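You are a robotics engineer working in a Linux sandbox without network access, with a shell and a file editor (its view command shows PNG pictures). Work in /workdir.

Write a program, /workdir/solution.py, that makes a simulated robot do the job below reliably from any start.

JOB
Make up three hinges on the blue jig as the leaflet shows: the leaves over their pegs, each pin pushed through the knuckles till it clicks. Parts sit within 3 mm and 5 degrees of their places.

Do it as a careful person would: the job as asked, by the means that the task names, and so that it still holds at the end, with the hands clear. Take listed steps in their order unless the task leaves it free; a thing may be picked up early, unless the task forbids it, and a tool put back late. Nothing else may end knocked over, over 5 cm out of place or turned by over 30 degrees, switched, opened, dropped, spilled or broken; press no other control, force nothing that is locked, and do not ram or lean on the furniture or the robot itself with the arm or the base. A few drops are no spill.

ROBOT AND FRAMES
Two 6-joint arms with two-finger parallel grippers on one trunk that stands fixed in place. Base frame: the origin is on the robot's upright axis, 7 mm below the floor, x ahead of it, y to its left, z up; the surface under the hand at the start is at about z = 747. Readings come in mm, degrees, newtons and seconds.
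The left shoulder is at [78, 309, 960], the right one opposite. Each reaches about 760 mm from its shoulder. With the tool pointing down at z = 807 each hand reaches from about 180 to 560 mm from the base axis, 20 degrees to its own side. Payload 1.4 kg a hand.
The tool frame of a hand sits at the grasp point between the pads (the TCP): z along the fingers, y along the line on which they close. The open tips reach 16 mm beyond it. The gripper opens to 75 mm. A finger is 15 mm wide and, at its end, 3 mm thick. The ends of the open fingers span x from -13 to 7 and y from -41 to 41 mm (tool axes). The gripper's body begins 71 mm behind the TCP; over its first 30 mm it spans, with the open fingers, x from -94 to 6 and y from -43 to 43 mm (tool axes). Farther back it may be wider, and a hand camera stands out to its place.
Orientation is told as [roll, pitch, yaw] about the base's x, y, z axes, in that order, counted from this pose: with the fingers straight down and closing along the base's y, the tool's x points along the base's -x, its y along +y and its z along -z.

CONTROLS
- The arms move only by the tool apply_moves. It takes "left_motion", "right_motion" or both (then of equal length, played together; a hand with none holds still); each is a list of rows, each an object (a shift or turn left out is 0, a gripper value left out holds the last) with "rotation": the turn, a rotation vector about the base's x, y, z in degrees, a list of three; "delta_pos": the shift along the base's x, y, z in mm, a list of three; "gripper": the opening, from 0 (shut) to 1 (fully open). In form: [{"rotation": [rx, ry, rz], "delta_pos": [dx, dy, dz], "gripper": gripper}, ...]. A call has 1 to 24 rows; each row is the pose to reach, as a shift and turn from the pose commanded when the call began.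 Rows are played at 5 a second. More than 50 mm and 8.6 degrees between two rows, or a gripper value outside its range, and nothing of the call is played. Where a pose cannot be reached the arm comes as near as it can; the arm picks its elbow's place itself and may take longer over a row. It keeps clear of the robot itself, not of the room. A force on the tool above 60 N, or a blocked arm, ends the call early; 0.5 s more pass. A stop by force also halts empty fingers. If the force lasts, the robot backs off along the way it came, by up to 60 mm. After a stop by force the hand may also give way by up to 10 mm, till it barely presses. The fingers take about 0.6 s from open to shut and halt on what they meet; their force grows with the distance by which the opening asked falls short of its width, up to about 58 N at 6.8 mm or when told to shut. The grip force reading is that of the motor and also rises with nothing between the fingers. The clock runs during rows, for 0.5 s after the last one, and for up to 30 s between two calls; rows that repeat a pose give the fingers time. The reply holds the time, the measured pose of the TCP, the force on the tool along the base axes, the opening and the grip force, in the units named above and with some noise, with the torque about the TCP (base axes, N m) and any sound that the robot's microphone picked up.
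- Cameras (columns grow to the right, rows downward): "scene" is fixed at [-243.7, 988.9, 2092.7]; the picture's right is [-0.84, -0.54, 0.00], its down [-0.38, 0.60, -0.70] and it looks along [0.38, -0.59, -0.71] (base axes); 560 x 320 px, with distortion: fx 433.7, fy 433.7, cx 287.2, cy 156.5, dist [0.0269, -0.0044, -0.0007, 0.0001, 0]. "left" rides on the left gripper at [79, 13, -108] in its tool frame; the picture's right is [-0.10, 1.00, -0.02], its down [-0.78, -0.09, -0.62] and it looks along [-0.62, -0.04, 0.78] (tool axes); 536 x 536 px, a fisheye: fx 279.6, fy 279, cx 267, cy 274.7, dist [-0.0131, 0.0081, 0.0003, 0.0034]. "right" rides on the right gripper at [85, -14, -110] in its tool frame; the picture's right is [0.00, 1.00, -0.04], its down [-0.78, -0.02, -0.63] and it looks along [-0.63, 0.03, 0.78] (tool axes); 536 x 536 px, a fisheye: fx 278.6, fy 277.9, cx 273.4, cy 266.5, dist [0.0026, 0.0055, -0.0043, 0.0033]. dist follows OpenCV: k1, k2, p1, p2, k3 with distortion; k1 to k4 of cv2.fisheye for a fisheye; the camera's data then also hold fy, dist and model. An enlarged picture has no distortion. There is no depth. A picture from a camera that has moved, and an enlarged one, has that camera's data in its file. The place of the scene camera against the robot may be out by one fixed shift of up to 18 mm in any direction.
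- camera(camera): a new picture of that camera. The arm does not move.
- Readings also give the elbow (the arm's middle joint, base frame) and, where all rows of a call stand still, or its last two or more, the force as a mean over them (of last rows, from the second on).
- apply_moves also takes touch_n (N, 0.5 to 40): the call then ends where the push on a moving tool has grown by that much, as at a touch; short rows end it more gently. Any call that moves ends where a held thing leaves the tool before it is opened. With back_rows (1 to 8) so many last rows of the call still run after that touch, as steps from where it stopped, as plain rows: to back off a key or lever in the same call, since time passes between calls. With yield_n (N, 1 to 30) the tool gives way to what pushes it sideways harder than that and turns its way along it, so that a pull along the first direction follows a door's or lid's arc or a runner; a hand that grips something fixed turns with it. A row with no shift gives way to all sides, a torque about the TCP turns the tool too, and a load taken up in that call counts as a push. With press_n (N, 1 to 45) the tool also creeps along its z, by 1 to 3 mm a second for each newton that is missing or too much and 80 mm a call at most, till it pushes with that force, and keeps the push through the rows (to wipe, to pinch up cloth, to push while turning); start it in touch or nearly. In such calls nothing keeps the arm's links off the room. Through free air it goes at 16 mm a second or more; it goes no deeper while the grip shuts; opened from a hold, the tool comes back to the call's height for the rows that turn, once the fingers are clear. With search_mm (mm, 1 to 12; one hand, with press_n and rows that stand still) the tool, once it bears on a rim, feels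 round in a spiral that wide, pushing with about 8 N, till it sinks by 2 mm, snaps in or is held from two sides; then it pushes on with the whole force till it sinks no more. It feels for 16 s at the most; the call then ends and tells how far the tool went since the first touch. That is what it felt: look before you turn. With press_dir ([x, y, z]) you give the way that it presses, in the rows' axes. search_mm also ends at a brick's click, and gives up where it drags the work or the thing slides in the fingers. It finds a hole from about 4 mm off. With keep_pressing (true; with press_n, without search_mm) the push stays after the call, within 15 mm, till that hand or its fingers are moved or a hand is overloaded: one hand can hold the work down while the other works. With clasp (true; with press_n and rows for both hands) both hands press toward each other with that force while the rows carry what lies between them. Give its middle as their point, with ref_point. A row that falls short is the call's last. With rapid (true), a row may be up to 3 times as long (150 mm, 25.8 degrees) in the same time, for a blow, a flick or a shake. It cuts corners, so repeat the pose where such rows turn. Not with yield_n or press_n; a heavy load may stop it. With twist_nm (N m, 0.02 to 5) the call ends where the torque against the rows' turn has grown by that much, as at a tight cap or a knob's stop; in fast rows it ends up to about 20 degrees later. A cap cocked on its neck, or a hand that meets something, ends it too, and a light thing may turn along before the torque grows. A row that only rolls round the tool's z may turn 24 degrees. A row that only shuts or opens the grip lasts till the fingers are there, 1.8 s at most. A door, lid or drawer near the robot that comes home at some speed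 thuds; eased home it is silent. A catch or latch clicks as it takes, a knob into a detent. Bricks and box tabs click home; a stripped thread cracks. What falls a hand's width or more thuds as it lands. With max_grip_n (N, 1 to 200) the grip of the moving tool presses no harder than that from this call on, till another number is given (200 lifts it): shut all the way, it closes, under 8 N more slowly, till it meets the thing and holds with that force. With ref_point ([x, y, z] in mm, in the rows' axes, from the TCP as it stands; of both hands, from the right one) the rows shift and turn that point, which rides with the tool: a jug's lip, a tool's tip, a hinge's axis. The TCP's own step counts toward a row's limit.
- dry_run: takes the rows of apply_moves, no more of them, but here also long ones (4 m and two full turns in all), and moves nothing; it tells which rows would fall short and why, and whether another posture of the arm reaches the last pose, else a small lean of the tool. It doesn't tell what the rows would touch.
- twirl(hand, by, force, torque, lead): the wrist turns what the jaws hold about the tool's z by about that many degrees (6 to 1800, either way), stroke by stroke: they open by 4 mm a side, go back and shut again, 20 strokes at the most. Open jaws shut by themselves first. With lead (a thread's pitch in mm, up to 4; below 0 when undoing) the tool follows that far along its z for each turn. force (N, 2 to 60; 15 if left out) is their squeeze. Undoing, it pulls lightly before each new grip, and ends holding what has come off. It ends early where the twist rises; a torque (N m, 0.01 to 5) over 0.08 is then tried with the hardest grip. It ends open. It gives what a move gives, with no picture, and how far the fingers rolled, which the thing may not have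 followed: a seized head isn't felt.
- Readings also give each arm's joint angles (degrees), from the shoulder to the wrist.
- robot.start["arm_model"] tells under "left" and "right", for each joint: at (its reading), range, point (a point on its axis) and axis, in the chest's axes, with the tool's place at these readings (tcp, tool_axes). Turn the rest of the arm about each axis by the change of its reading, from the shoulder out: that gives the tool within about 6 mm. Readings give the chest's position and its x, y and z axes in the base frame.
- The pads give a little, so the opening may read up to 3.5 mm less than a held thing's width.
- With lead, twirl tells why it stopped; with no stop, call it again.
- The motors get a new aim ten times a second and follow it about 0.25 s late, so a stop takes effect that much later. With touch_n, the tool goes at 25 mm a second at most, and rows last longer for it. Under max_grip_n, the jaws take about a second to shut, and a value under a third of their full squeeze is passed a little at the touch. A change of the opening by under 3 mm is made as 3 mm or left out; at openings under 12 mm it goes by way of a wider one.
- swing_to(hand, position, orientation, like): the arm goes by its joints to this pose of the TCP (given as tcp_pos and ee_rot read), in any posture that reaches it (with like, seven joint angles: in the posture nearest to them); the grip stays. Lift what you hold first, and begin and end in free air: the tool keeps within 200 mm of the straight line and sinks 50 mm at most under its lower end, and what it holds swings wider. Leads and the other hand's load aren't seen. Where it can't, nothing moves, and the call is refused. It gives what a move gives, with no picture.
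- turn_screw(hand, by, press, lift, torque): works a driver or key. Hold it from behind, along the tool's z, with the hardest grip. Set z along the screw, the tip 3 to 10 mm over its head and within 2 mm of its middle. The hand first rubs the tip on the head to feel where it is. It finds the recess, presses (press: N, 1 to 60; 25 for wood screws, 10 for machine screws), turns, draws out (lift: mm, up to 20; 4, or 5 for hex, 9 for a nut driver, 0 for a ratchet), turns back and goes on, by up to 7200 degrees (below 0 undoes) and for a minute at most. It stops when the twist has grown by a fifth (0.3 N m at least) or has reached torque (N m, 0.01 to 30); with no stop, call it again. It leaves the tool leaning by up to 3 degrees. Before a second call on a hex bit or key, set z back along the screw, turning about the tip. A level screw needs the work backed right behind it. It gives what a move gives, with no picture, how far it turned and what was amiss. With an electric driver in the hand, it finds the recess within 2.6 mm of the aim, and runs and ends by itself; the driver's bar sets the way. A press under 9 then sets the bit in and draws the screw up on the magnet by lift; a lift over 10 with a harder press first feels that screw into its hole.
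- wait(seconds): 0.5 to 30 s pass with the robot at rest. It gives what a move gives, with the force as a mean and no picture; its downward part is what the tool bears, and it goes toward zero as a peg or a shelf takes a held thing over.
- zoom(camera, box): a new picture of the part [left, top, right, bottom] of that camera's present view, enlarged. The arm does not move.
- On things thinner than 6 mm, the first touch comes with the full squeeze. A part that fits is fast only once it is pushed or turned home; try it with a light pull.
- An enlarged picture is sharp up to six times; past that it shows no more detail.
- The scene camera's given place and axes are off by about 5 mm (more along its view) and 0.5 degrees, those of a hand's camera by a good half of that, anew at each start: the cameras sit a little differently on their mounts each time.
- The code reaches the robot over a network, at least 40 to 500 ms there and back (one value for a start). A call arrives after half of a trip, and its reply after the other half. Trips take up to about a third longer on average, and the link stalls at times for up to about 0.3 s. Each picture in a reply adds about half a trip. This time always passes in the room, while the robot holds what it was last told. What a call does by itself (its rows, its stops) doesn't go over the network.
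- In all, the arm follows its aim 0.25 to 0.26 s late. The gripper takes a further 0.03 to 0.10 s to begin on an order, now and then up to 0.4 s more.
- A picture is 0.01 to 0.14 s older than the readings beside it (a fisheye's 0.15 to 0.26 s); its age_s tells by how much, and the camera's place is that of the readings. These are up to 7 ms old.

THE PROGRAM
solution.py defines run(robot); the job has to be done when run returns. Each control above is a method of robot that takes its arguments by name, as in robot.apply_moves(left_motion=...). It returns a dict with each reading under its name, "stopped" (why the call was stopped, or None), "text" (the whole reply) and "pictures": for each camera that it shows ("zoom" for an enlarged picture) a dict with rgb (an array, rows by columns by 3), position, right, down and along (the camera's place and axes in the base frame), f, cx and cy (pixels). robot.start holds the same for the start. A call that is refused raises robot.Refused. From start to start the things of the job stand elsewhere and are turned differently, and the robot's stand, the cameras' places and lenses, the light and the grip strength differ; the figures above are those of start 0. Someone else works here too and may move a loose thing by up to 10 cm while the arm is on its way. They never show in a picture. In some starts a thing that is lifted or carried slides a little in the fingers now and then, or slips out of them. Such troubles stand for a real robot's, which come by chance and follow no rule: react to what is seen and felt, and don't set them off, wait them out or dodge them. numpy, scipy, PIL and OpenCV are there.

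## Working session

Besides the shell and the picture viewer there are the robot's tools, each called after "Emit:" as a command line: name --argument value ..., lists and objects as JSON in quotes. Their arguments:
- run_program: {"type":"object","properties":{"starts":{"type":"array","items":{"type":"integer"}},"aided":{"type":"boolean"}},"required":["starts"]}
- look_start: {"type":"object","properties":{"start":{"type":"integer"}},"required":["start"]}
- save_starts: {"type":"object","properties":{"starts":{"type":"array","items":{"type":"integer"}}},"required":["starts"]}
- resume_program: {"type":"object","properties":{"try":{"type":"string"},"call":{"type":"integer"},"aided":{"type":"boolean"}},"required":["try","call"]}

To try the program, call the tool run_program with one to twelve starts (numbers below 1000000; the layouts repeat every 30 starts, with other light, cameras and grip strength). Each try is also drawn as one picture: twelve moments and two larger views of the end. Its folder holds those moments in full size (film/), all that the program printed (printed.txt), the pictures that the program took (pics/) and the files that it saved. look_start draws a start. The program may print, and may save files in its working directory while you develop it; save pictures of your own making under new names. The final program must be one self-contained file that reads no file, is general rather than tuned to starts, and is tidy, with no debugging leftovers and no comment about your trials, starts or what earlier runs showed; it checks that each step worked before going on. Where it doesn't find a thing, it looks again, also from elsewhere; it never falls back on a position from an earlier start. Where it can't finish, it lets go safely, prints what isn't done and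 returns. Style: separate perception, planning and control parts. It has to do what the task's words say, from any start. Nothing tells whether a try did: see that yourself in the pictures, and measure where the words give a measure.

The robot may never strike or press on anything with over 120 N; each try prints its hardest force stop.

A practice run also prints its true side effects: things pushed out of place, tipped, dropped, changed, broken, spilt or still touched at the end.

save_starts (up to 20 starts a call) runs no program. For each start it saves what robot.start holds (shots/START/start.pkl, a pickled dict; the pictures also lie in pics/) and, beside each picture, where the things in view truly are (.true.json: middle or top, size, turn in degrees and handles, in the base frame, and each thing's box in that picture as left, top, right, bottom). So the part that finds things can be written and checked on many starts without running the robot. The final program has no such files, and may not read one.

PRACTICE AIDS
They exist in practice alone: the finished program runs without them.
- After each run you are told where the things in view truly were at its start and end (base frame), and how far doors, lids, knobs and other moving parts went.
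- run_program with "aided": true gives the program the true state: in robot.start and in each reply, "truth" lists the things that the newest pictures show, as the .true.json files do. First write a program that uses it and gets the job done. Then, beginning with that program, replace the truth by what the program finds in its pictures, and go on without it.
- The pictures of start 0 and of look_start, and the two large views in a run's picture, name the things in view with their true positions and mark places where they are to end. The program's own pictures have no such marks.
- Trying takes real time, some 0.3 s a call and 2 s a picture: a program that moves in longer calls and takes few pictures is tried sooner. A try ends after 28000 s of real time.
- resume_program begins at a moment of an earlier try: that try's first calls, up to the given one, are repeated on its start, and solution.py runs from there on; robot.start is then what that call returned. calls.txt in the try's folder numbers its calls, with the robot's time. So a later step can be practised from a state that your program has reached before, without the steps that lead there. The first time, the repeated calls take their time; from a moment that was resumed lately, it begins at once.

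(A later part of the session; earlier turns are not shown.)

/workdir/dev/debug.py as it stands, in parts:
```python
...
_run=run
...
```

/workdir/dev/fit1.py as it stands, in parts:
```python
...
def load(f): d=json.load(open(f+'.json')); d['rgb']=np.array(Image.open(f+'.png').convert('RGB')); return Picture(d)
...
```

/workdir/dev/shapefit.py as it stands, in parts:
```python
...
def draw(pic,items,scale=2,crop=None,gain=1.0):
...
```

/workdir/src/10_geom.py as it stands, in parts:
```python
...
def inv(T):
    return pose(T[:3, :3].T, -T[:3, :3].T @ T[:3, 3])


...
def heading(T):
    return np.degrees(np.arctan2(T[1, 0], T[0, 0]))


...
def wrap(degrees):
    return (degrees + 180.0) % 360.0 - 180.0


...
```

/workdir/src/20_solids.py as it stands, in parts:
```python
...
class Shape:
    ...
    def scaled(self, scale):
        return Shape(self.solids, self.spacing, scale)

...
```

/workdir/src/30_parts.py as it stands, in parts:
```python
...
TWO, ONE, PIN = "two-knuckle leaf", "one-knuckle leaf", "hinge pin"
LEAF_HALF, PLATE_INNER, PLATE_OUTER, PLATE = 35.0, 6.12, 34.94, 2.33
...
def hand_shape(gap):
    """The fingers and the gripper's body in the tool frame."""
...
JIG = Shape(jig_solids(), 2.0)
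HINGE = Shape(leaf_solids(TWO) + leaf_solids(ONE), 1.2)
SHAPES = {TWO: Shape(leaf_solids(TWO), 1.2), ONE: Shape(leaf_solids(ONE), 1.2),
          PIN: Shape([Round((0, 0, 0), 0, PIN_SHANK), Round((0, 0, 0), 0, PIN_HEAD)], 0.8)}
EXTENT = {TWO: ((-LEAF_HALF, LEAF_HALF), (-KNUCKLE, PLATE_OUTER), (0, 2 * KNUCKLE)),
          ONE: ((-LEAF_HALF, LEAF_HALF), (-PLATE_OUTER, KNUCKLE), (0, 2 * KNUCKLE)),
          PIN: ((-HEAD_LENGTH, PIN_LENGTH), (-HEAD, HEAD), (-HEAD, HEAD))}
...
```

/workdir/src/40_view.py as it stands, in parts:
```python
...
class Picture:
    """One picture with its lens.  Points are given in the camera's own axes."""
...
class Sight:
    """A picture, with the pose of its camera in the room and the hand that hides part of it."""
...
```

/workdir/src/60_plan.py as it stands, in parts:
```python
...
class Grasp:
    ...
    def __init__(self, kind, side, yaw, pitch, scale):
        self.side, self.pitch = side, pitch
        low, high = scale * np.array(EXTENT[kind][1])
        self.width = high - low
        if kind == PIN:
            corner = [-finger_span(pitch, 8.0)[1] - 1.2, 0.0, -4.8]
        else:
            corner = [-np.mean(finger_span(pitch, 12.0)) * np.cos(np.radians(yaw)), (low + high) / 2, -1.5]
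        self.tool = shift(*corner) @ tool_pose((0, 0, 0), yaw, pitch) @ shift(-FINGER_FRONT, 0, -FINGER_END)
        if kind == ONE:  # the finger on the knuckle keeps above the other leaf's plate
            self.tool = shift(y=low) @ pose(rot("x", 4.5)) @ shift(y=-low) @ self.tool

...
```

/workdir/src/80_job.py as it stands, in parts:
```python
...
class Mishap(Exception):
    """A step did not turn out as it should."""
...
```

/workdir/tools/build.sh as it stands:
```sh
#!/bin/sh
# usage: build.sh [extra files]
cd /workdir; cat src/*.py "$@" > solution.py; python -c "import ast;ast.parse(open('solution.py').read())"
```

```bash
cd /workdir && cat src/80_job.py dev/debug.py dev/lib.py
```

```text
# ======================================================================================
# Control: the job
# ======================================================================================

TABLE_GUESS = 750.0
TRAVEL_HEIGHT = 50.0  # of the grasp point above the pads
FIRST_LOOKS = [((450, 150, 930), 0, 25), ((420, 0, 950), -15, 20), ((400, 280, 980), 0, 20)]
JIG_LOOKS = [((-90, 60, 130), 0, 12), ((-50, 95, 80), -40, 5), ((-40, 70, 60), 20, 22), ((0, 97, 45), 0, 20),
             ((-10, 0, 50), 0, 22)]
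PART_LOOKS = [((10, 310, 100), 0, 15), ((-90, 280, 60), 0, 15)]
FURTHER_LOOKS = [((x, y, 90), 0, 10) for y in (60, 220, 380, 500) for x in (-170, -60, 50)]


class Mishap(Exception):
    """A step did not turn out as it should."""


class Job:
    def __init__(self, robot):
        self.calibration = Calibration()
        self.arms = {side: Arm(robot, side, self.calibration) for side in SIDES}
        self.loose, self.fitted, self.occupied = [], {}, []

    @property
    def scale(self):
        return self.calibration.scale

    def seat(self, kind, station, jig=None):
        """Where a part of this kind belongs."""
        offset = (-LEAF_HALF, STATION_Y[station], KNUCKLE) if kind == PIN else (0, STATION_Y[station], 0)
        return (self.calibration.jig if jig is None else jig) @ shift(*self.scale * np.array(offset))

    # ----- getting about

    def park(self, side):
        arm, home = self.arms[side], tool_pose((280, 430 * SIDES[side], 960))
        if np.linalg.norm(arm.tool[:3, 3] - home[:3, 3]) > 70:
            arm.travel(home, min(900, arm.tool[2, 3] + 70))

    def use(self, side):
        """The arm of that side, with the other one out of its way."""
        for other in SIDES.keys() - {side}:
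            self.park(other)
        return self.arms[side]

    def travel(self, arm, T):
        if not arm.travel(T, self.calibration.jig[2, 3] + TRAVEL_HEIGHT):
            raise Mishap(f"the {arm.side} arm did not get where it was sent")

    def look_from(self, arm, look, origin):
        """A picture from a pose given for the left arm about an origin, and mirrored for the right."""
        (position, yaw, pitch), sign = look, SIDES[arm.side]
        T = viewpoint(apply(origin, np.multiply(position, (1, sign, 1))), heading(origin) + sign * yaw, pitch,
                      arm.side, self.calibration)
        if T is not None:
            arm.travel(T, T[2, 3])
        return arm.look()

    # ----- taking stock

    def discover_jig(self):
        for look, side in itertools.product(FIRST_LOOKS, SIDES):
            arm = self.use(side)
            sight = self.look_from(arm, look, np.eye(4))
            fit = find_jig(sight, TABLE_GUESS)
            if fit:
                self.calibration.add(side, arm.reading, inv(sight.camera) @ fit.pose, 0.15)
                return side
        raise Mishap("the jig is not to be seen")

    def find_fingers(self, arm):
        """Measure where the camera sits on its hand, from the fingertips over the bare table."""
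        fits = []
        for y in (95, 20, 170):
            self.look_from(arm, ((-190, y, 110), 0, 0), self.calibration.jig)
            sight = arm.look(apply(arm.tool, [(0, -40, 8), (0, 40, 8)]))
            fits.append(Fit(sight.picture, hand_shape(FULL_GAP), arm.mount, (3, 2, 4, 0.2, 0.2, 0.2, 0)))
            if fits[-1].score > 0.75:
                break
        self.calibration.mounts[arm.side] = max(fits, key=lambda fit: fit.score).pose

    def calibrate(self, arm):
        self.find_fingers(arm)
        for look in JIG_LOOKS:
            jig = self.calibration.jig
            sight = self.look_from(arm, look, jig)
            fits = [sight.fit(JIG, jig, (5, 6, 4, 1.5, 1.5, 1.5, 2), rounds=3), find_jig(sight, jig[2, 3] + PAD_FOOT)]
            jig = max(filter(None, fits), key=lambda fit: fit.score).pose
            near_half = list(itertools.product(JIG_X, SIDES[arm.side] * np.array([-30, JIG_HALF]), [PAD_FOOT]))
            sight = arm.look(apply(jig, self.scale * np.array(near_half)))
            fit = sight.fit(JIG, jig, (1, 1, 1, 0.7, 1.5, 0.5, 2), rounds=3)
            if fit.score > GOOD_FIT:
                self.calibration.add(arm.side, arm.reading, inv(sight.camera) @ fit.pose, 1.0)

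    def notice(self, sight, middle, reach, pins):
        """Take the parts that lie round a point into the list of loose ones, and return them."""
        level = self.calibration.jig[2, 3] - (9 if pins else 13)
        found = [part for part in find_parts(sight, np.r_[middle[:2], level], reach, pins)
                 if abs(part.pose[2, 3] - level) < 25
                 and not any(part.is_like(other) for other in self.fitted.values())]
        self.loose = [old for old in self.loose if not any(old.is_like(part) for part in found)] + found
        return found

    def search(self, arm, looks):
        for look in looks:
            sight = self.look_from(arm, look, self.calibration.jig)
            for pins in (False, True):
                self.notice(sight, arm.tool[:3, 3], 170, pins)

    def survey(self):
        first = self.discover_jig()
        for side in sorted(SIDES, key=lambda side: side != first):
            self.calibrate(self.use(side))
        for side in sorted(SIDES, key=lambda side: side == first):
            self.search(self.use(side), PART_LOOKS)
        self.occupied = [part.middle for part in self.loose]

    def locate_jig(self, sight, guess, slack, held=()):
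        """The jig with the leaves on it, as this camera sees it from here."""
        leaves = [solid for kind, station in self.fitted if kind != PIN for solid in leaf_solids(kind, STATION_Y[station])]
        shape = Shape(JIG.solids + leaves, JIG.spacing)
        for widening in (1, 2.5):
            fit = sight.fit(shape, guess, widening * np.array(slack), held, rounds=3)
            if fit.score > GOOD_FIT:
                return fit.pose
        raise Mishap("the jig does not look as it should")

    # ----- handling parts

    def pick(self, arm, part, grasp):
        """Take the part up and return its pose in the tool's frame."""
        arm.opening = FULL_GAP
        self.travel(arm, shift(z=HOVER) @ part.pose @ grasp.tool)
        self.loose.remove(part)
        found = self.notice(arm.look(), part.middle, 140, part.kind == PIN)
        found = [new for new in found if new.kind == part.kind and new.is_like(part)
                 and abs(wrap(heading(new.pose) - heading(part.pose))) < 15]
        if not found:
            raise Mishap(f"the {part.kind} no longer lies as it did")
        part = found[0]
        fit = arm.look(part.corners).fit(SHAPES[part.kind], part.pose, CLOSE_SLACK[part.kind])
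        if fit.score < GOOD_FIT:
            self.loose.remove(part)
            raise Mishap(f"that is no {part.kind}")
        part.pose = fit.pose
        T = part.pose @ grasp.tool
        arm.opening = grasp.width + 9
        arm.move(shift(z=14) @ T, pace=12)
        arm.settle(shift(z=14) @ T, (1.2, 1.2, 2), tries=4)
        arm.move(T, pace=5)
        arm.settle(T, (1.2, 1.2, 0.7), tries=4)
        arm.grip(0.0)
        taken = arm.tool
        arm.move(shift(z=25) @ taken, pace=8)
        if abs(arm.gap - grasp.width + 1.5) > 3.5:
            raise Mishap(f"the {part.kind} was missed")
        self.loose.remove(part)
        return self.in_hand(arm, part.kind, inv(taken) @ part.pose)[0]

    def in_hand(self, arm, kind, hold, also=()):
        """Look at what the hand holds: its pose in the tool's frame, and the picture."""
        part = Part(kind, arm.tool @ hold, self.scale)
        sight = arm.look(np.r_[part.corners, np.reshape(also, (-1, 3))])
        for slack in (np.array(CLOSE_SLACK[kind]) * 1.5, SLIP_SLACK[kind]):
            fit = sight.fit(SHAPES[kind], part.pose, slack, rounds=3)
            if fit.score > 0.6:
                return inv(arm.tool) @ fit.pose, sight
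        raise Mishap(f"the {kind} is not seen in the hand")

    def lay_down(self, arm, kind, hold, T):
        """Lay the held part on the table."""
        self.travel(arm, shift(z=15) @ T @ inv(hold))
        hold = self.in_hand(arm, kind, hold)[0]
        for height in range(3, -10, -2):
            arm.move(shift(z=height) @ T @ inv(hold), pace=3)
            if (arm.tool @ hold)[2, 3] - T[2, 3] - height > 2.0:
                break
        self.loose.append(Part(kind, arm.tool @ hold, self.scale))
        self.let_go(arm)

    def let_go(self, arm):
        arm.grip(min(FULL_GAP, arm.gap + 8))
        arm.move(shift(z=HOVER - 10) @ arm.tool, pace=10)

    def place_leaf(self, arm, kind, hold, station):
        jig = self.calibration.jig
        self.travel(arm, shift(z=35) @ self.seat(kind, station) @ inv(hold))
        jig = self.locate_jig(arm.look(), jig, (3, 4, 3, 0.7, 0.7, 0.7, 0), [Part(kind, arm.tool @ hold, self.scale)])
        clear = (2 * KNUCKLE if kind == ONE else PEG_HEIGHT) * self.scale
        for attempt in range(5):
            arm.move(shift(z=clear + 5) @ self.seat(kind, station, jig) @ inv(hold), pace=8)
            hold, sight = self.in_hand(arm, kind, hold, self.pad_corners(station, jig))
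            jig = self.locate_jig(sight, jig, (1, 1, 1, 0.3, 0.3, 0.3, 1), [Part(kind, arm.tool @ hold, self.scale)])
            T = self.seat(kind, station, jig) @ inv(hold)
            arm.settle(shift(z=clear + 1.5) @ T, (0.5, 0.5, 1.0))
            for height in (clear - 3, clear - 3.5, 2.0, 0.5):
                arm.move(shift(z=height) @ T, pace=2)
                off = step_between(T, arm.tool)
                print("   lower", height, off.round(1))
            if off[2] < 4.5:
                break
        self.let_go(arm)
        arm.grip(FULL_GAP)
        seat = self.seat(kind, station, jig)
        sight = arm.look(self.pad_corners(station, jig))
        others = list(self.fitted.values())
        fit = sight.fit(SHAPES[kind], seat, (1.5, 1.5, 2, 4, 3, 2, 1), others, rounds=3)
        leaf = Part(kind, fit.pose, self.scale)
        jig = self.locate_jig(sight, jig, (1, 1, 1, 0.3, 0.3, 0.3, 1), [leaf])
        off = step_between(np.eye(4), inv(self.seat(kind, station, jig)) @ leaf.pose)
        print("   seated?", round(fit.score, 2), off.round(2))
        if fit.score < GOOD_FIT or np.abs(off).max() > 1.5:
            self.loose.append(leaf)
            raise Mishap(f"the {kind} is not down on its pegs")
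        self.fitted[kind, station] = Part(kind, self.seat(kind, station), self.scale)

    def pad_corners(self, station, jig):
        return apply(self.seat(TWO, station, jig), self.scale * np.array([(-45, -38, TABLE), (-45, 38, TABLE), (35, 0, 12)]))

    def place_pin(self, arm, hold, station):
        length = PIN_LENGTH * self.scale
        self.travel(arm, self.seat(PIN, station) @ shift(-length - 12, 0, 25) @ inv(hold))
        jig = self.locate_jig(arm.look(), self.calibration.jig, (3, 4, 3, 0.7, 0.7, 0.7, 0), [Part(PIN, arm.tool @ hold, self.scale)])
        arm.move(self.seat(PIN, station, jig) @ shift(-length - 10) @ inv(hold), pace=8)
        hold, sight = self.in_hand(arm, PIN, hold, self.pad_corners(station, jig))
        held = [Part(PIN, arm.tool @ hold, self.scale)]
        jig = self.locate_jig(sight, jig, (1, 1, 1, 0.3, 0.3, 0.3, 1), held)
        seat, tip = self.seat(PIN, station, jig), apply(hold, (length, 0, 0))
        arm.settle(seat @ shift(-length - 3) @ inv(hold), (1.5, 0.6, 0.6), point=tip)
        for x in list(np.linspace(-length + 6, -4, 6)) + list(range(0, 40, 3)):
            ok = arm.move(seat @ shift(x) @ inv(hold), pace=3)
            print("   push", round(x), step_between(np.eye(4), inv(seat) @ arm.tool @ hold).round(1), arm.force, arm.gap)
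            if not ok or np.linalg.norm(arm.force) > 45:
                break
        arm.command = arm.reading if not ok else arm.command
        arm.move(arm.tool, pace=8)
        arm.look(self.pad_corners(station, jig))
        self.let_go(arm)
        sight = arm.look(self.pad_corners(station, jig))
        self.fitted[PIN, station] = Part(PIN, self.seat(PIN, station), self.scale)

    # ----- the steps of the leaflet

    def fit_all(self, kind):
        routes = Routes(kind, free_spots(self.calibration.jig, self.scale, self.occupied), self.calibration)
        for _ in range(10):
            stations = [n for n in range(len(STATION_Y)) if (kind, n) not in self.fitted]
            if not stations:
                return
            choice = routes.choose([part for part in self.loose if part.kind == kind],
                                   {n: self.seat(kind, n) for n in stations})
            if choice is None:
                for side in SIDES:
                    self.search(self.use(side), PART_LOOKS)
                continue
            part, station, grasp, stop = choice
            arm = self.use(grasp.side)
            try:
                hold = self.pick(arm, part, grasp)
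                if stop is not None:
                    self.lay_down(arm, kind, hold, stop)
                elif kind == PIN:
                    self.place_pin(arm, hold, station)
                else:
                    self.place_leaf(arm, kind, hold, station)
            except Mishap as mishap:
                print(mishap)
        raise Mishap(f"not every {kind} could be fitted")


def run(robot):
    job = Job(robot)
    try:
        job.survey()
        for kind in (TWO, ONE, PIN):
            job.fit_all(kind)
    except Mishap as mishap:
        print(f"Not done: {mishap}")
    for side in SIDES:
        job.park(side)


# ---------------- development logging (not part of the final program)
import pickle, re, traceback, time as _time
np.set_printoptions(precision=2,suppress=True,linewidth=200)
class _Spy:
    def __init__(s,robot): s.r=robot; s.start=robot.start; s.Refused=robot.Refused; s.n=0; s.log=[]; s.t=0; s.truth=None
    def __getattr__(s,name):
        def call(**kw):
            r=getattr(s.r,name)(**kw); s.n+=1; s.t=r.get('time',s.t)
            if r.get('pictures') and r.get('truth'): s.truth=r['truth']
            if name not in('camera','zoom'):
                odd=[l for l in r['text'].split('\n') if not re.match(r'time|(left|right)_|chest|(left|right) joints allow',l)]
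                if odd or r['stopped']: print(f'      [{s.n}]',r['stopped'],odd)
            s.log.append((s.n,name,kw,{k:v for k,v in r.items() if k not in('pictures',)})); return r
        return call
_FITS=[]; _spy=None
def _name(shape): return {id(v):k for k,v in SHAPES.items()}.get(id(shape),'hinge' if shape is HINGE else 'jig')
_fit=Sight.fit
def _fit2(self,shape,guess,slack,others=(),rounds=2,**kw):
    f=_fit(self,shape,guess,slack,others,rounds,**kw)
    if rounds>1: _FITS.append(dict(n=self.n,name=_name(shape),guess=guess,slack=slack,pose=f.pose,score=f.score,share=f.share,doubt=f.doubt,others=[(p.kind,p.pose) for p in others]))
    return f
Sight.fit=_fit2
_SIGHTS={}
_look=Arm.look
def _look2(self,points=None):
    v=_look(self,points); v.n=_spy.n; _SIGHTS[v.n]=dict(side=self.side,camera=v.camera,gap=self.gap,mount=self.mount,scale=v.scale,reading=self.reading,jig=self.calibration.jig,zoom=points is not None); return v
Arm.look=_look2
def _trace(cls,name,show):
    f=getattr(cls,name)
    def g(self,*a,**k):
        n=_spy.n; nf=len(_FITS); r=None
        try: r=f(self,*a,**k); return r
        finally:
            try: txt=show(self,r,*a)
            except Exception as e: txt='-'
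            print(f'[{n+1}-{_spy.n}] {_spy.t:.0f}s {name}',txt,' '.join(f"{x['name'][:3]}{x['score']*100:.0f}" for x in _FITS[nf:][-12:]))
    setattr(cls,name,g)
def _rel(job,T): return step_between(np.eye(4),inv(job.calibration.jig)@T).round(1)
_trace(Job,'calibrate',lambda s,r,a:f'{a.side} scale {s.scale:.3f} jig {s.calibration.jig[:3,3]} {heading(s.calibration.jig):.1f} err {s.calibration.errors[a.side][:6].round(1)}')
_trace(Job,'survey',lambda s,r:''.join(f'\n    {p.kind[:3]} {_rel(s,p.pose)} {p.score:.2f}' for p in s.loose))
_trace(Job,'pick',lambda s,r,a,p,g:f'{p.kind[:3]} {a.side} p{g.pitch} at {_rel(s,p.pose)} gap-width {a.gap-g.width:.1f} hold {step_between(np.eye(4),g.tool@r).round(1) if r is not None else None}')
_trace(Job,'lay_down',lambda s,r,a,k,h,T:f'{_rel(s,T)} -> {_rel(s,s.loose[-1].pose)}')
_trace(Job,'place_leaf',lambda s,r,a,k,h,n:f'{k[:3]} {n}')
_trace(Job,'place_pin',lambda s,r,a,h,n:f'{n}')
_run=run
def run(robot):
    global _spy
    _spy=_Spy(robot); t=_time.process_time()
    try: _run(_spy)
    finally:
        pickle.dump(dict(log=_spy.log,fits=_FITS,sights=_SIGHTS,truth=robot.start.get('truth')),open('log.pkl','wb')); print('cpu',round(_time.process_time()-t))
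import os; os.environ["OPENBLAS_NUM_THREADS"]="1"
import sys,pickle,glob,time,os
for f in sorted(glob.glob('/workdir/src/*.py')): exec(compile(open(f).read(),f,'exec'))
exec(open('/workdir/dev/shapefit.py').read().split('\n',2)[2])
exec(open('/workdir/dev/fit2.py').read().split('\n',1)[1].split("def fingers")[0])
S=[0,1,2,3,5,6,7,8,9,10,11,14]
def things(h): t=h['truth']; return t['things'] if isinstance(t,dict) else t
```

```bash
cd /workdir; ls runs; ls runs/010_start0; cat runs/010_start0/printed.txt | cut -c1-260 | grep -v "stops so far" | head -70; cat dev/shapefit.py; cat dev/fit2.py | head -30; cat dev/find4.py
```

```text
002_start1
003_start4
004_start4
005_start4
006_start4
007_start4
008_start0
008_start1
008_start10
008_start11
008_start14
008_start2
008_start3
008_start5
008_start6
008_start7
008_start8
008_start9
009_start0
009_start5
009_start8
010_start0
010_start1
010_start2
calls.txt
film
film.png
log.pkl
pics
printed.txt
solution.py
[4-21] 26s calibrate left scale 1.017 jig [498.35 -34.49 771.32] 1.7 err [-0.   0.  -0.2  1.4  1.  -1.5] jig69 jig75 jig72 jig72 jig72 jig72 jig74 jig71 jig71 jig71 jig72 jig74
[24-41] 57s calibrate right scale 1.015 jig [490.93 -44.34 769.65] 0.7 err [-0.2 -0.3  0.8  1.5 -0.   3. ] jig67 jig80 jig73 jig72 jig72 jig72 jig79 jig70 jig70 jig70 jig70 jig76
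[1-50] 80s survey 
    one [  47.9 -357.7  -13.1   -1.    -0.1   -4.2] 0.70
    hin [ -89.5 -310.5   -5.9    0.9   -0.9   90.7] 0.71
    hin [ -39.3 -309.8  -14.3    0.6   -0.6   90.8] 0.65
    one [  43.8 -287.   -12.6   -0.9   -0.2   11.4] 0.68
    two [  25.9 -230.   -11.8    0.3    0.3   -3.5] 0.58
    hin [ -40.2 -220.    -9.7    0.4   -0.  -179.9] 0.65
    hin [ -95.7 -268.3  -10.7   -0.    -0.8    0.2] 0.58
    hin [ -49.7 -143.7  -15.3   -0.3    0.3   90.8] 0.56
    hin [ -95.3 -312.7  -10.6   -0.    -0.6    0.5] 0.50
    two [ 28.5 345.8 -13.2  -0.2  -0.4   5.1] 0.73
    hin [-34.5 152.6 -10.6  -0.   -0.3  -0.1] 0.67
    hin [105.  317.6  -7.1  -0.7  -0.6 -88.9] 0.62
    hin [110.  166.5  -7.1  -0.6  -0.6 -89.7] 0.58
    hin [104.8 252.5  -4.9  -0.2  -0.2 -88.4] 0.52
    hin [108.  324.4   1.4   0.   -1.    4.1] 0.51
    one [ 43.7 305.8 -13.6  -0.2  -0.7 -11.6] 0.69
    two [ 48.1 206.  -12.4   0.    1.1  -2.9] 0.56 jig67 jig80 jig73 jig72 jig72 jig72 jig79 jig70 jig70 jig70 jig70 jig76
[52-63] 105s pick two right p20 at [  25.9 -230.   -11.8    0.3    0.3   -3.5] gap-width -12.9 hold None two80
the two-knuckle leaf was missed
[65-74] 124s pick two left p20 at [ 28.5 345.8 -13.2  -0.2  -0.4   5.1] gap-width -6.8 hold None two82
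the two-knuckle leaf was missed
[77-78] 134s pick two right p20 at [  26.4 -229.3  -11.7   -0.4    0.1   -3.9] gap-width 33.9 hold None 
the two-knuckle leaf no longer lies as it did
[80-81] 143s pick two left p20 at [ 27.2 345.1 -11.8   0.2   0.2   5.2] gap-width 33.9 hold None 
the two-knuckle leaf no longer lies as it did
[82-96] 163s pick two left p20 at [ 48.9 200.2 -18.6   3.6  -0.5   0.7] gap-width -41.0 hold None two85
the two-knuckle leaf was missed
[97-111] 181s pick two left p20 at [ 43.8 206.4 -11.5   0.2   0.2  -0.4] gap-width -13.3 hold None two84
the two-knuckle leaf was missed
[112-114] 183s pick two left p20 at [ 42.5 204.7 -11.5  -0.    0.2  -1.4] gap-width 33.5 hold None 
the two-knuckle leaf no longer lies as it did
Not done: not every two-knuckle leaf could be fitted
cpu 52
import sys,pickle,glob
for f in ('00_head','10_geom','20_solids','40_view'): exec(open(f'/workdir/src/{f}.py').read())
sys.path.insert(0,'/workdir/tools'); from mont import mont
np.set_printoptions(precision=2,suppress=True,linewidth=170)
def pics(run):
    L=pickle.load(open(f'/workdir/runs/{run}/log.pkl','rb')); out=[]
    for tag,cmd,r in L:
        if tag.startswith('pic'):
            (k,p),=r['pictures'].items(); out.append((tag[4:],k,p))
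    return out
def draw(pic,items,scale=2,crop=None,gain=1.0):
    im=cv2.resize(np.clip(pic.rgb*gain,0,255).astype(np.uint8),None,fx=scale,fy=scale,interpolation=cv2.INTER_CUBIC); U=[]
    for sh,T in items:
        P,D,O=sh.edges(inv(T)[:3,3]); uv=(pic.project(apply(T,P))+.5)*scale-.5; U.append(uv)
        for u,o in zip(uv,O):
            if np.abs(u).max()<5000: cv2.circle(im,(int(u[0]*16),int(u[1]*16)),16,(0,255,0) if o else (0,200,255),-1,cv2.LINE_AA,4)
    if crop:
        U=np.concatenate(U); c=((U.min(0)+U.max(0))/2).astype(int); c=np.clip(c,crop//2,np.array(im.shape[1::-1])-crop//2); im=im[c[1]-crop//2:c[1]+crop//2,c[0]-crop//2:c[0]+crop//2]
    return im
def fitshape(make,par,free,views,reaches=(10,6,4,3,2,2),prior=0.02):
    # views: list of [pic,T]; joint fit of the free shape values and all poses
    for reach in reaches:
        sh=make(par); rows=[];dat=[]
        shs=[make({**par,k:par[k]+1e-3}) for k in free]
        for vi,(pic,T) in enumerate(views):
            eye=inv(T)[:3,3]
            raw=lambda s:stacked([p for so in s.solids for p in so.edges(eye,s.spacing)])
            P,D,O=raw(sh); ok=~sh.hides(eye,P)&pic.shows(apply(T,P))
            uv=pic.project(apply(T,P[ok])); t=unit(pic.project(apply(T,P[ok]+.01*D[ok]))-uv); n=t[:,::-1]*[1,-1]
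            J=np.zeros((ok.sum(),len(free)+6*len(views)))
            for i,s2 in enumerate(shs):
                P2=raw(s2)[0]
                if len(P2)==len(P): J[:,i]=((pic.project(apply(T,P2[ok]))-uv)*n).sum(1)/1e-3
            for i in range(6): J[:,len(free)+6*vi+i]=((pic.project(apply(nudged(T,np.eye(6)[i]*1e-3),P[ok]))-uv)*n).sum(1)/1e-3
            off,st=pic.edges_near(uv,n,reach); rows.append((J,off,st,O[ok]))
        J,off,st,O=stacked(rows); x=np.zeros(J.shape[1])
        for sig in np.geomspace(reach*.6,max(.7,reach*.2),8):
            r=off-(J@x)[:,None]; w=(st**2/(st**2+.5**2))*np.sqrt(st)*np.exp(-.5*(r/sig)**2); k=w.argmax(1); i=np.arange(len(k))
            W=(st**2/(st**2+.5**2))[i,k]/(1+(r[i,k]/sig)**2)**2*np.where(O,1,.5); H=J.T@(J*W[:,None])+np.diag(np.r_[np.full(len(free),prior*reach**2),np.full(6*len(views),.01)])
            x=np.linalg.solve(H,J.T@(W*off[i,k]))
        for j,k_ in enumerate(free): par[k_]+=x[j]
        for vi,v in enumerate(views): v[1]=nudged(v[1],x[len(free)+6*vi:][:6])
    print('rms',np.sqrt((W*r[i,k]**2).sum()/W.sum()),'inl',(W>.2).mean(),{k:(round(float(par[k]),2),round(float(s)*.5,2)) for k,s in zip(free,np.sqrt(np.diag(np.linalg.inv(H))))})
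def pnp(pic,P,uv):
    K=np.array([[pic.focal[0],0,pic.middle[0]],[0,pic.focal[1],pic.middle[1]],[0,0,1]])
    ok,r,t=cv2.solvePnP(np.array(P,float),np.array(uv,float),K,None,flags=cv2.SOLVEPNP_SQPNP)
    return pose(cv2.Rodrigues(r)[0],t[:,0])
def onplane(pic,uv,z):
    d=np.c_[(np.array(uv,float)-pic.middle)/pic.focal,np.ones(len(uv))]@pic.read_pose[:3,:3].T; c=pic.read_pose[:3,3]
    return c+d*((z-c[2])/d[:,2])[:,None]
exec(open('/workdir/dev/shapefit.py').read())
def rpose(r,side): return pose(Rotation.from_euler('xyz',r[side+'_ee_rot'],degrees=True).as_matrix()@FINGERS_DOWN,r[side+'_tcp_pos'])
def shots(run):
    L=pickle.load(open(f'/workdir/runs/{run}/log.pkl','rb')); out=[]; last={}
    for tag,cmd,r in L:
        for s in SIDES:
            if s+'_tcp_pos' in r: last[s]=r
        if tag.startswith('pic') and tag[4:] in SIDES:
            (k,p),=r['pictures'].items(); s=tag[4:]
            out.append(dict(side=s,kind=k,data=p,tool=rpose(last[s],s),gap=last[s][s+'_finger_gap'],cmd=cmd[s],truth=L[0][2].get('truth')))
    return out
def fingers(p,gap):
    S=[]
    for g in (-1,1):
        y=gap/2+p['dy']
        S.append(Block([(x,g*(y+t),z) for x,t,z in [(p['x0'],0,16),(6,0,16),(p['x0'],p['t0'],16),(6,p['t0'],16),(p['x2'],p['i1'],2),(6,p['i1'],2),(p['x2'],p['t1'],2),(6,p['t1'],2)]]))
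    return Shape(S,.5)
FP=dict(dy=0,x0=-1,t0=2.5,x2=-14,t1=6,i1=0)
if __name__=='__main__':
    ims=[]
    for s in (5,11):
        H=shots(f'008_start{s}')
        for i in (3,5,23):
            h=H[i]; pc=Picture(h['data']); print(h['gap'],pc.focal,(inv(h['tool'])@pc.read_pose)[:3,3])
            ims.append(draw(pc,[(fingers(FP,h['gap']),inv(pc.read_pose)@h['tool'])],1.2,gain=2))
    mont(ims,3,'/tmp/m.png')
exec(open('/workdir/dev/lib.py').read())
C=pickle.load(open('/tmp/cals.pkl','rb'))
for s in S:
    H=shots(f'008_start{s}'); c=Calibration(); c.errors,c.mounts,c.jig,c.scale=C[s]; th=things(H[0]); line=f'{s}'
    for i,pins in ((12,0),(30,0),(len(H)-3,1),(len(H)-2,1)):
        h=H[i]; sd=h['side']; v=Sight(Picture(h['data']),c.true(h['tool'],sd)@inv(c.mounts[sd]),(hand_shape(75),c.mounts[sd],1.5),c.scale); t=time.time()
        P=find_parts(v,apply(c.jig,[-60 if pins else 30,SIDES[sd]*300,-10 if pins else -14]),150,pins); line+=f' |{time.time()-t:.1f}s'
        for p in P:
            t=min(th,key=lambda t:np.linalg.norm(p.middle-t['centre'])); ok=np.linalg.norm(p.middle-t['centre'])<25 and t['name']==p.kind and abs(wrap(heading(p.pose)-t['yaw']-90))<8
            line+=f" {'' if ok else 'X'}{p.score*100:.0f}({(inv(c.jig)@p.pose)[2,3]:.0f})"
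    print(line)
```

View /workdir/start0/pics/000_scene.png

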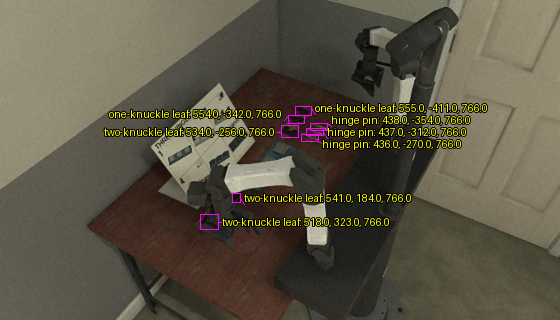

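```bash
cd /workdir && ls runs/010_start0/pics | grep png | tr '\n' ' '; cat tools/mont.py; cd runs/010_start0/pics; python /workdir/tools/mont.py 3 1 043_right.png 045_right.png 048_left.png 050_left.png 053_right.png 054_zoom.png 2>&1 | tail -3; sed -n 78,100p ../calls.txt | cut -c1-200
```

```text
000_left.png 000_right.png 000_scene.png 004_left.png 006_left.png 007_zoom.png 010_left.png 011_zoom.png 013_left.png 014_zoom.png 017_left.png 018_zoom.png 020_left.png 021_zoom.png 024_left.png 025_zoom.png 031_right.png 032_zoom.png 034_right.png 035_zoom.png 038_right.png 039_zoom.png 041_right.png 043_zoom.png 045_right.png 046_zoom.png 049_right.png 050_zoom.png 053_right.png 055_right.png 059_left.png 062_left.png 066_right.png 067_zoom.png 083_left.png 084_zoom.png 098_right.png 102_left.png 104_left.png 105_zoom.png 121_left.png 122_zoom.png 139_left.png 142_left.png 144_left.png 149_right.png 151_right.png 155_left.png 157_left.png 162_right.png 164_right.png 169_left.png 171_left.png 175_right.png 177_right.png import sys,numpy as np
from PIL import Image, ImageDraw
def mont(files,cols,out,scale=1.0,label=True):
    ims=[Image.open(f).convert('RGB') if isinstance(f,str) else Image.fromarray(f).convert('RGB') for f in files]
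    ims=[i.resize((int(i.width*scale),int(i.height*scale)),Image.LANCZOS) for i in ims]
    w=max(i.width for i in ims);h=max(i.height for i in ims)
    rows=(len(ims)+cols-1)//cols
    M=Image.new('RGB',(w*cols,h*rows))
    for k,i in enumerate(ims):
        M.paste(i,((k%cols)*w,(k//cols)*h))
        if label and isinstance(files[k],str): ImageDraw.Draw(M).text(((k%cols)*w+3,(k//cols)*h+3),files[k].split('/')[-1],fill=(255,255,0))
    M.save(out)
if __name__=='__main__':
    mont(sys.argv[3:],int(sys.argv[1]),'/tmp/m.png',float(sys.argv[2]))
    fp = builtins.open(filename, "rb")
FileNotFoundError: [Errno 2] No such file or directory: '043_right.png'
78 133.8 s camera
79 139.2 s apply_moves
80 142.6 s apply_moves
81 142.8 s camera
82 145.8 s apply_moves
83 146.0 s camera
84 147.6 s zoom
85 149.2 s apply_moves
86 150.2 s apply_moves
87 151.2 s apply_moves
88 152.2 s apply_moves
89 153.3 s apply_moves
90 154.9 s apply_moves
91 155.9 s apply_moves
92 156.9 s apply_moves
93 158.0 s apply_moves
94 159.0 s apply_moves
95 160.6 s apply_moves
96 162.6 s apply_moves
97 163.7 s apply_moves
98 163.8 s camera
99 165.4 s zoom
100 167.2 s apply_moves
```

```bash
cd /workdir/runs/010_start0/pics; python /workdir/tools/mont.py 3 1 053_right.png 055_right.png 059_left.png 062_left.png 066_right.png 067_zoom.png; ls | head -20; cat 055_right.json | head -c 1500; head -30 ../calls.txt
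```

```text
000_left.json
000_left.png
000_right.json
000_right.png
000_scene.json
000_scene.png
004_left.json
004_left.png
006_left.json
006_left.png
007_zoom.json
007_zoom.png
010_left.json
010_left.png
011_zoom.json
011_zoom.png
013_left.json
013_left.png
014_zoom.json
014_zoom.png
{"position": [304.3, -335.9, 914.7], "right": [0.0198, 0.9985, 0.0504], "down": [0.5532, -0.053, 0.8314], "along": [0.8328, 0.0114, -0.5534], "f": 278.6, "cx": 273.4, "cy": 266.5, "fy": 277.9, "dist": [0.0026, 0.0055, -0.0043, 0.0033], "model": "fisheye", "age_s": 0.232}1 1.6 s apply_moves
2 5.5 s apply_moves
3 5.6 s camera
4 8.9 s apply_moves
5 9.1 s camera
6 9.3 s zoom
7 11.4 s apply_moves
8 11.6 s camera
9 12.5 s zoom
10 15.4 s apply_moves
11 15.5 s camera
12 15.9 s zoom
13 19.6 s apply_moves
14 19.8 s camera
15 20.7 s zoom
16 22.9 s apply_moves
17 23.0 s camera
18 23.9 s zoom
19 26.1 s apply_moves
20 26.2 s camera
21 27.1 s zoom
22 33.0 s apply_moves
23 34.4 s apply_moves
24 38.0 s apply_moves
25 38.1 s camera
26 38.3 s zoom
27 40.5 s apply_moves
28 40.6 s camera
29 41.6 s zoom
30 44.5 s apply_moves
```

View /tmp/m.png

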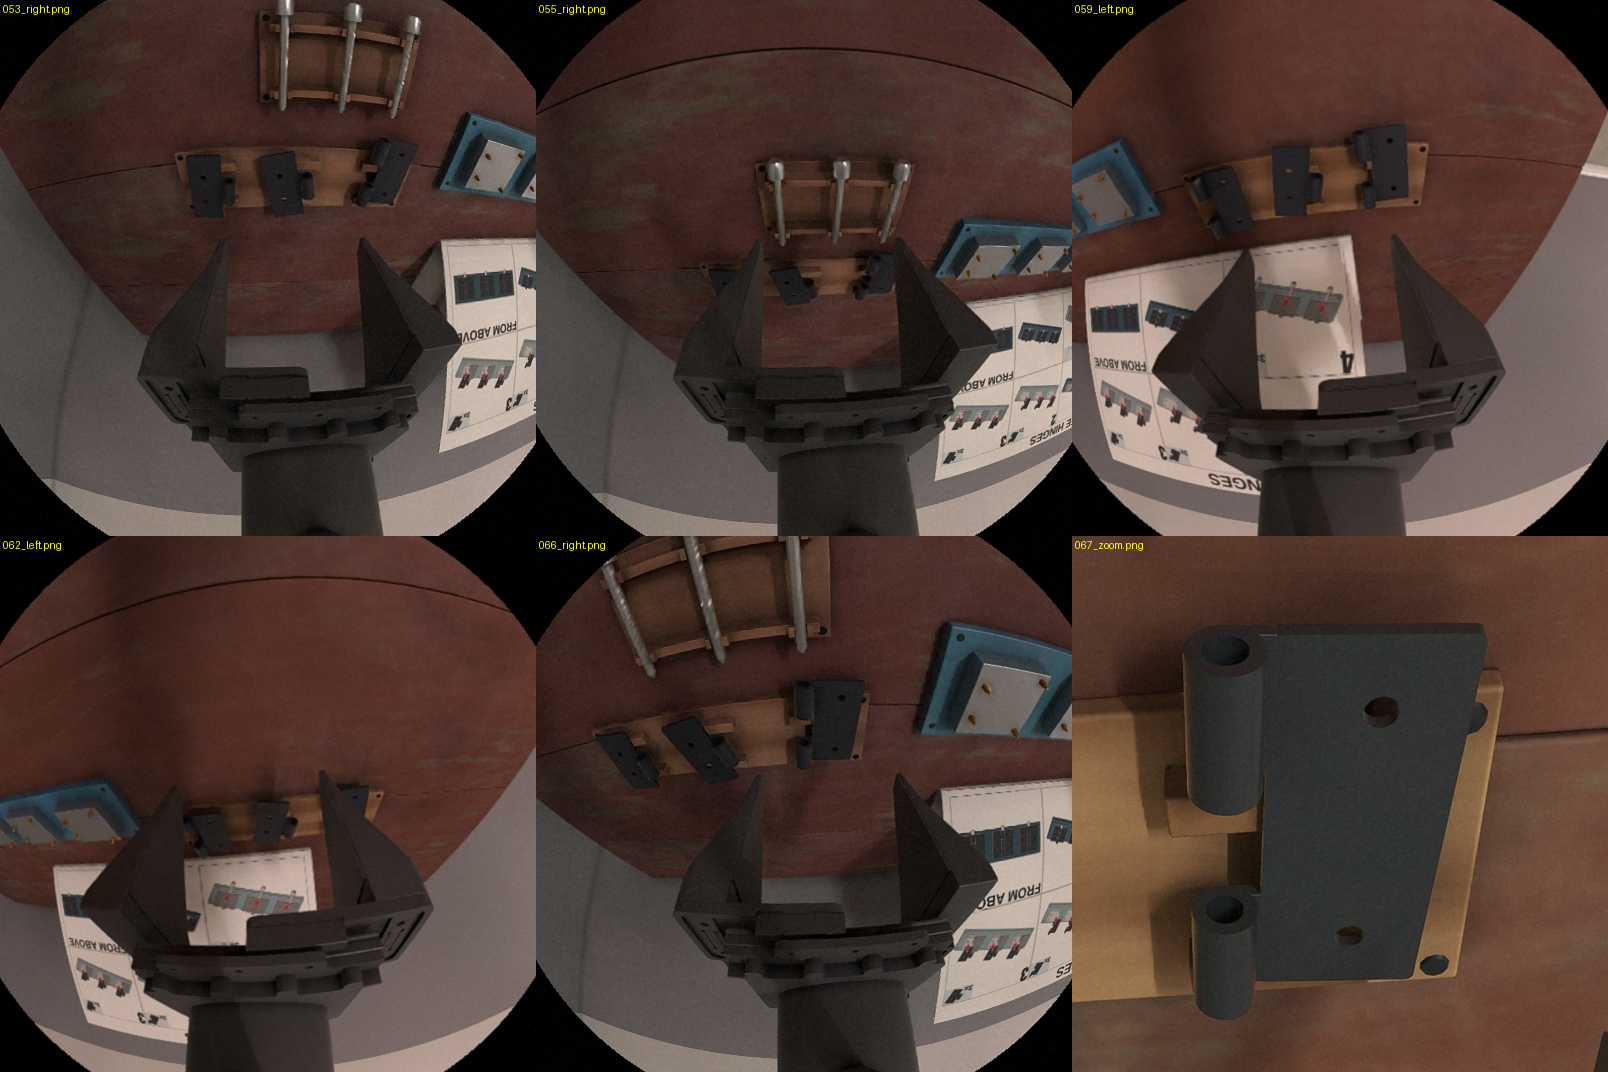

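```bash
cd /workdir && cat >> dev/lib.py <<'EOF'

import json
from PIL import Image
class Run:
    def __init__(s,name):
        s.dir=glob.glob(f'/workdir/runs/{name}')[0]; d=pickle.load(open(s.dir+'/log.pkl','rb')); s.__dict__.update(d)
        files=[f for f in sorted(glob.glob(s.dir+'/pics/*.png'),key=lambda f:int(os.path.basename(f).split('_')[0])) if not os.path.basename(f).startswith('000')]
        s.files=dict(zip(sorted(s.sights)[::-1],files[::-1])); s.calls={n:(name,kw,r) for n,name,kw,r in s.log}
    def sight(s,n):
        d=json.load(open(s.files[n][:-4]+'.json')); d['rgb']=np.array(Image.open(s.files[n]).convert('RGB')); h=s.sights[n]
        v=Sight(Picture(d),h['camera'],(hand_shape(h['gap']),h['mount'],1.2),h['scale']); v.n=n; return v
    def shape(s,f):
        return SHAPES.get(f['name'],HINGE if f['name']=='hinge' else JIG)
    def show(s,n,scale=1,gain=1.6,guess=False,fits=True):
        v=s.sight(n); it=[(s.shape(f).scaled(v.scale),inv(v.camera)@f['guess' if guess else 'pose']) for f in s.fits if f['n']==n and fits]
        im=draw(v.picture,it,scale,gain=gain); cv2.putText(im,str(n),(4,16),0,.5,(255,255,0)); return im
EOF
python - <<'EOF'
exec(open('/workdir/dev/lib.py').read())
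r=Run('010_start0'); print(len(r.files),len(r.sights)); print([(n,os.path.basename(f)) for n,f in r.files.items()][:5])
t=r.calls[44][2].get('truth') ; print(sorted(r.sights)); print(r.calls[sorted(r.sights)[-1]][2].get('truth'))
EOF
python tools/mont.py 5 0.55 $(for i in 1 3 4 6 7 9 12 13 15 18; do ls shots/$i/pics/*right.png; done)
```

```text
52 52
[(146, '177_right.png'), (144, '175_right.png'), (141, '171_left.png'), (139, '169_left.png'), (135, '164_right.png')]
[3, 5, 6, 8, 9, 11, 12, 14, 15, 17, 18, 20, 21, 25, 26, 28, 29, 31, 32, 34, 35, 37, 38, 40, 41, 43, 45, 48, 50, 53, 54, 66, 67, 78, 81, 83, 84, 98, 99, 114, 116, 118, 122, 124, 127, 129, 133, 135, 139, 141, 144, 146]
[{'name': 'two-knuckle leaf', 'centre': [278.0, -449.0, 753.0], 'size': [41.0, 11.0, 71.0], 'yaw': -94.0, 'tilt': 90, 'foot_top_z': [747.0, 758.0]}, {'name': 'one-knuckle leaf', 'centre': [530.0, 253.0, 766.0], 'size': [41.0, 11.0, 71.0], 'yaw': -100.0, 'tilt': 90, 'foot_top_z': [760.0, 771.0]}, {'name': 'two-knuckle leaf', 'centre': [282.0, 388.0, 749.0], 'size': [41.0, 11.0, 71.0], 'yaw': 153.0, 'tilt': 90, 'foot_top_z': [739.0, 759.0]}, {'name': 'one-knuckle leaf', 'centre': [554.0, -342.0, 766.0], 'size': [41.0, 11.0, 71.0], 'yaw': -78.0, 'tilt': 90, 'foot_top_z': [760.0, 771.0]}, {'name': 'two-knuckle leaf', 'centre': [503.0, 176.0, 762.0], 'size': [41.0, 11.0, 71.0], 'yaw': -90.0, 'tilt': 106, 'foot_top_z': [747.0, 777.0]}, {'name': 'one-knuckle leaf', 'centre': [555.0, -411.0, 766.0], 'size': [41.0, 11.0, 71.0], 'yaw': -93.0, 'tilt': 90, 'foot_top_z': [760.0, 771.0]}, {'name': 'hinge pin', 'centre': [436.0, -270.0, 766.0], 'size': [11.0, 11.0, 82.0], 'yaw': -89.0, 'tilt': 90, 'foot_top_z': [760.0, 772.0]}, {'name': 'hinge pin', 'centre': [437.0, -312.0, 766.0], 'size': [11.0, 11.0, 82.0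], 'yaw': -89.0, 'tilt': 90, 'foot_top_z': [760.0, 772.0]}, {'name': 'hinge pin', 'centre': [438.0, -354.0, 766.0], 'size': [11.0, 11.0, 82.0], 'yaw': -89.0, 'tilt': 90, 'foot_top_z': [760.0, 772.0]}]
```

View /tmp/m.png

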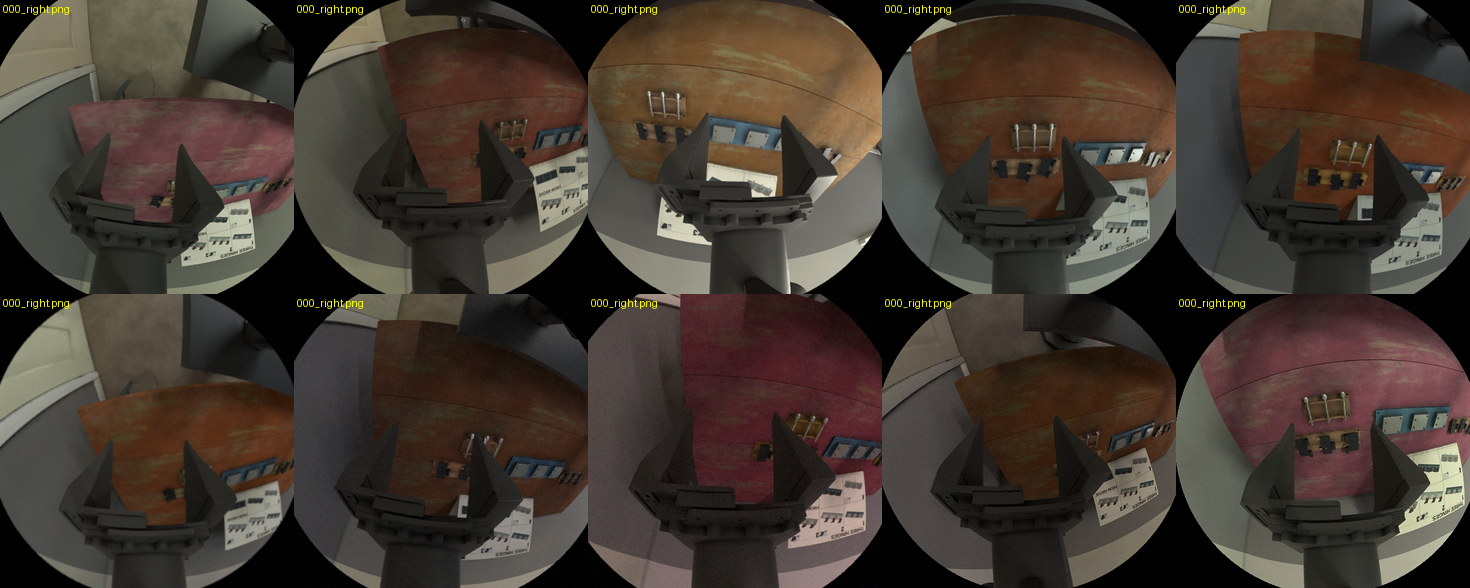

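```bash
cd /workdir && python - <<'EOF'
import re
p='src/60_plan.py'; s=open(p).read()
s=s.replace("low, high = scale * np.array(EXTENT[kind][1])","low, high = scale * np.array((PLATE_INNER, PLATE_OUTER) if kind == TWO else EXTENT[kind][1])")
open(p,'w').write(s)
p='dev/debug.py'; s=open(p).read()
s=s.replace("|(left|right) joints allow'","|(left|right) joints allow|stops so far'")
s=s.replace("class _Spy:","""import builtins
_LOG=open('dev.txt','w')
def print(*a): builtins.print(*a,file=_LOG,flush=True)
class _Spy:""")
s=s.replace("""    try: _run(_spy)
""","""    try: _run(_spy)
    except Exception: builtins.print(traceback.format_exc()[-600:]); print(traceback.format_exc())
""")
open(p,'w').write(s)
EOF
cat > dev/aid.py <<'EOF'

_find_parts=find_parts
def find_parts(sight,middle,reach,pins):
    P=_find_parts(sight,middle,reach,pins)
    return [p for p in P if any(t['name']==p.kind and np.linalg.norm((p.middle-t['centre'])[:2])<28 and abs(wrap(2*(heading(p.pose)-t['yaw']-90)))<24 for t in _spy.truth)]
class _Stop(Exception): pass
def _mis(self,*a):
    print('MISHAP',*a); raise _Stop(*a)
Mishap.__init__=_mis
EOF
tools/build.sh dev/debug.py dev/aid.py
```

```text
(no output)
```

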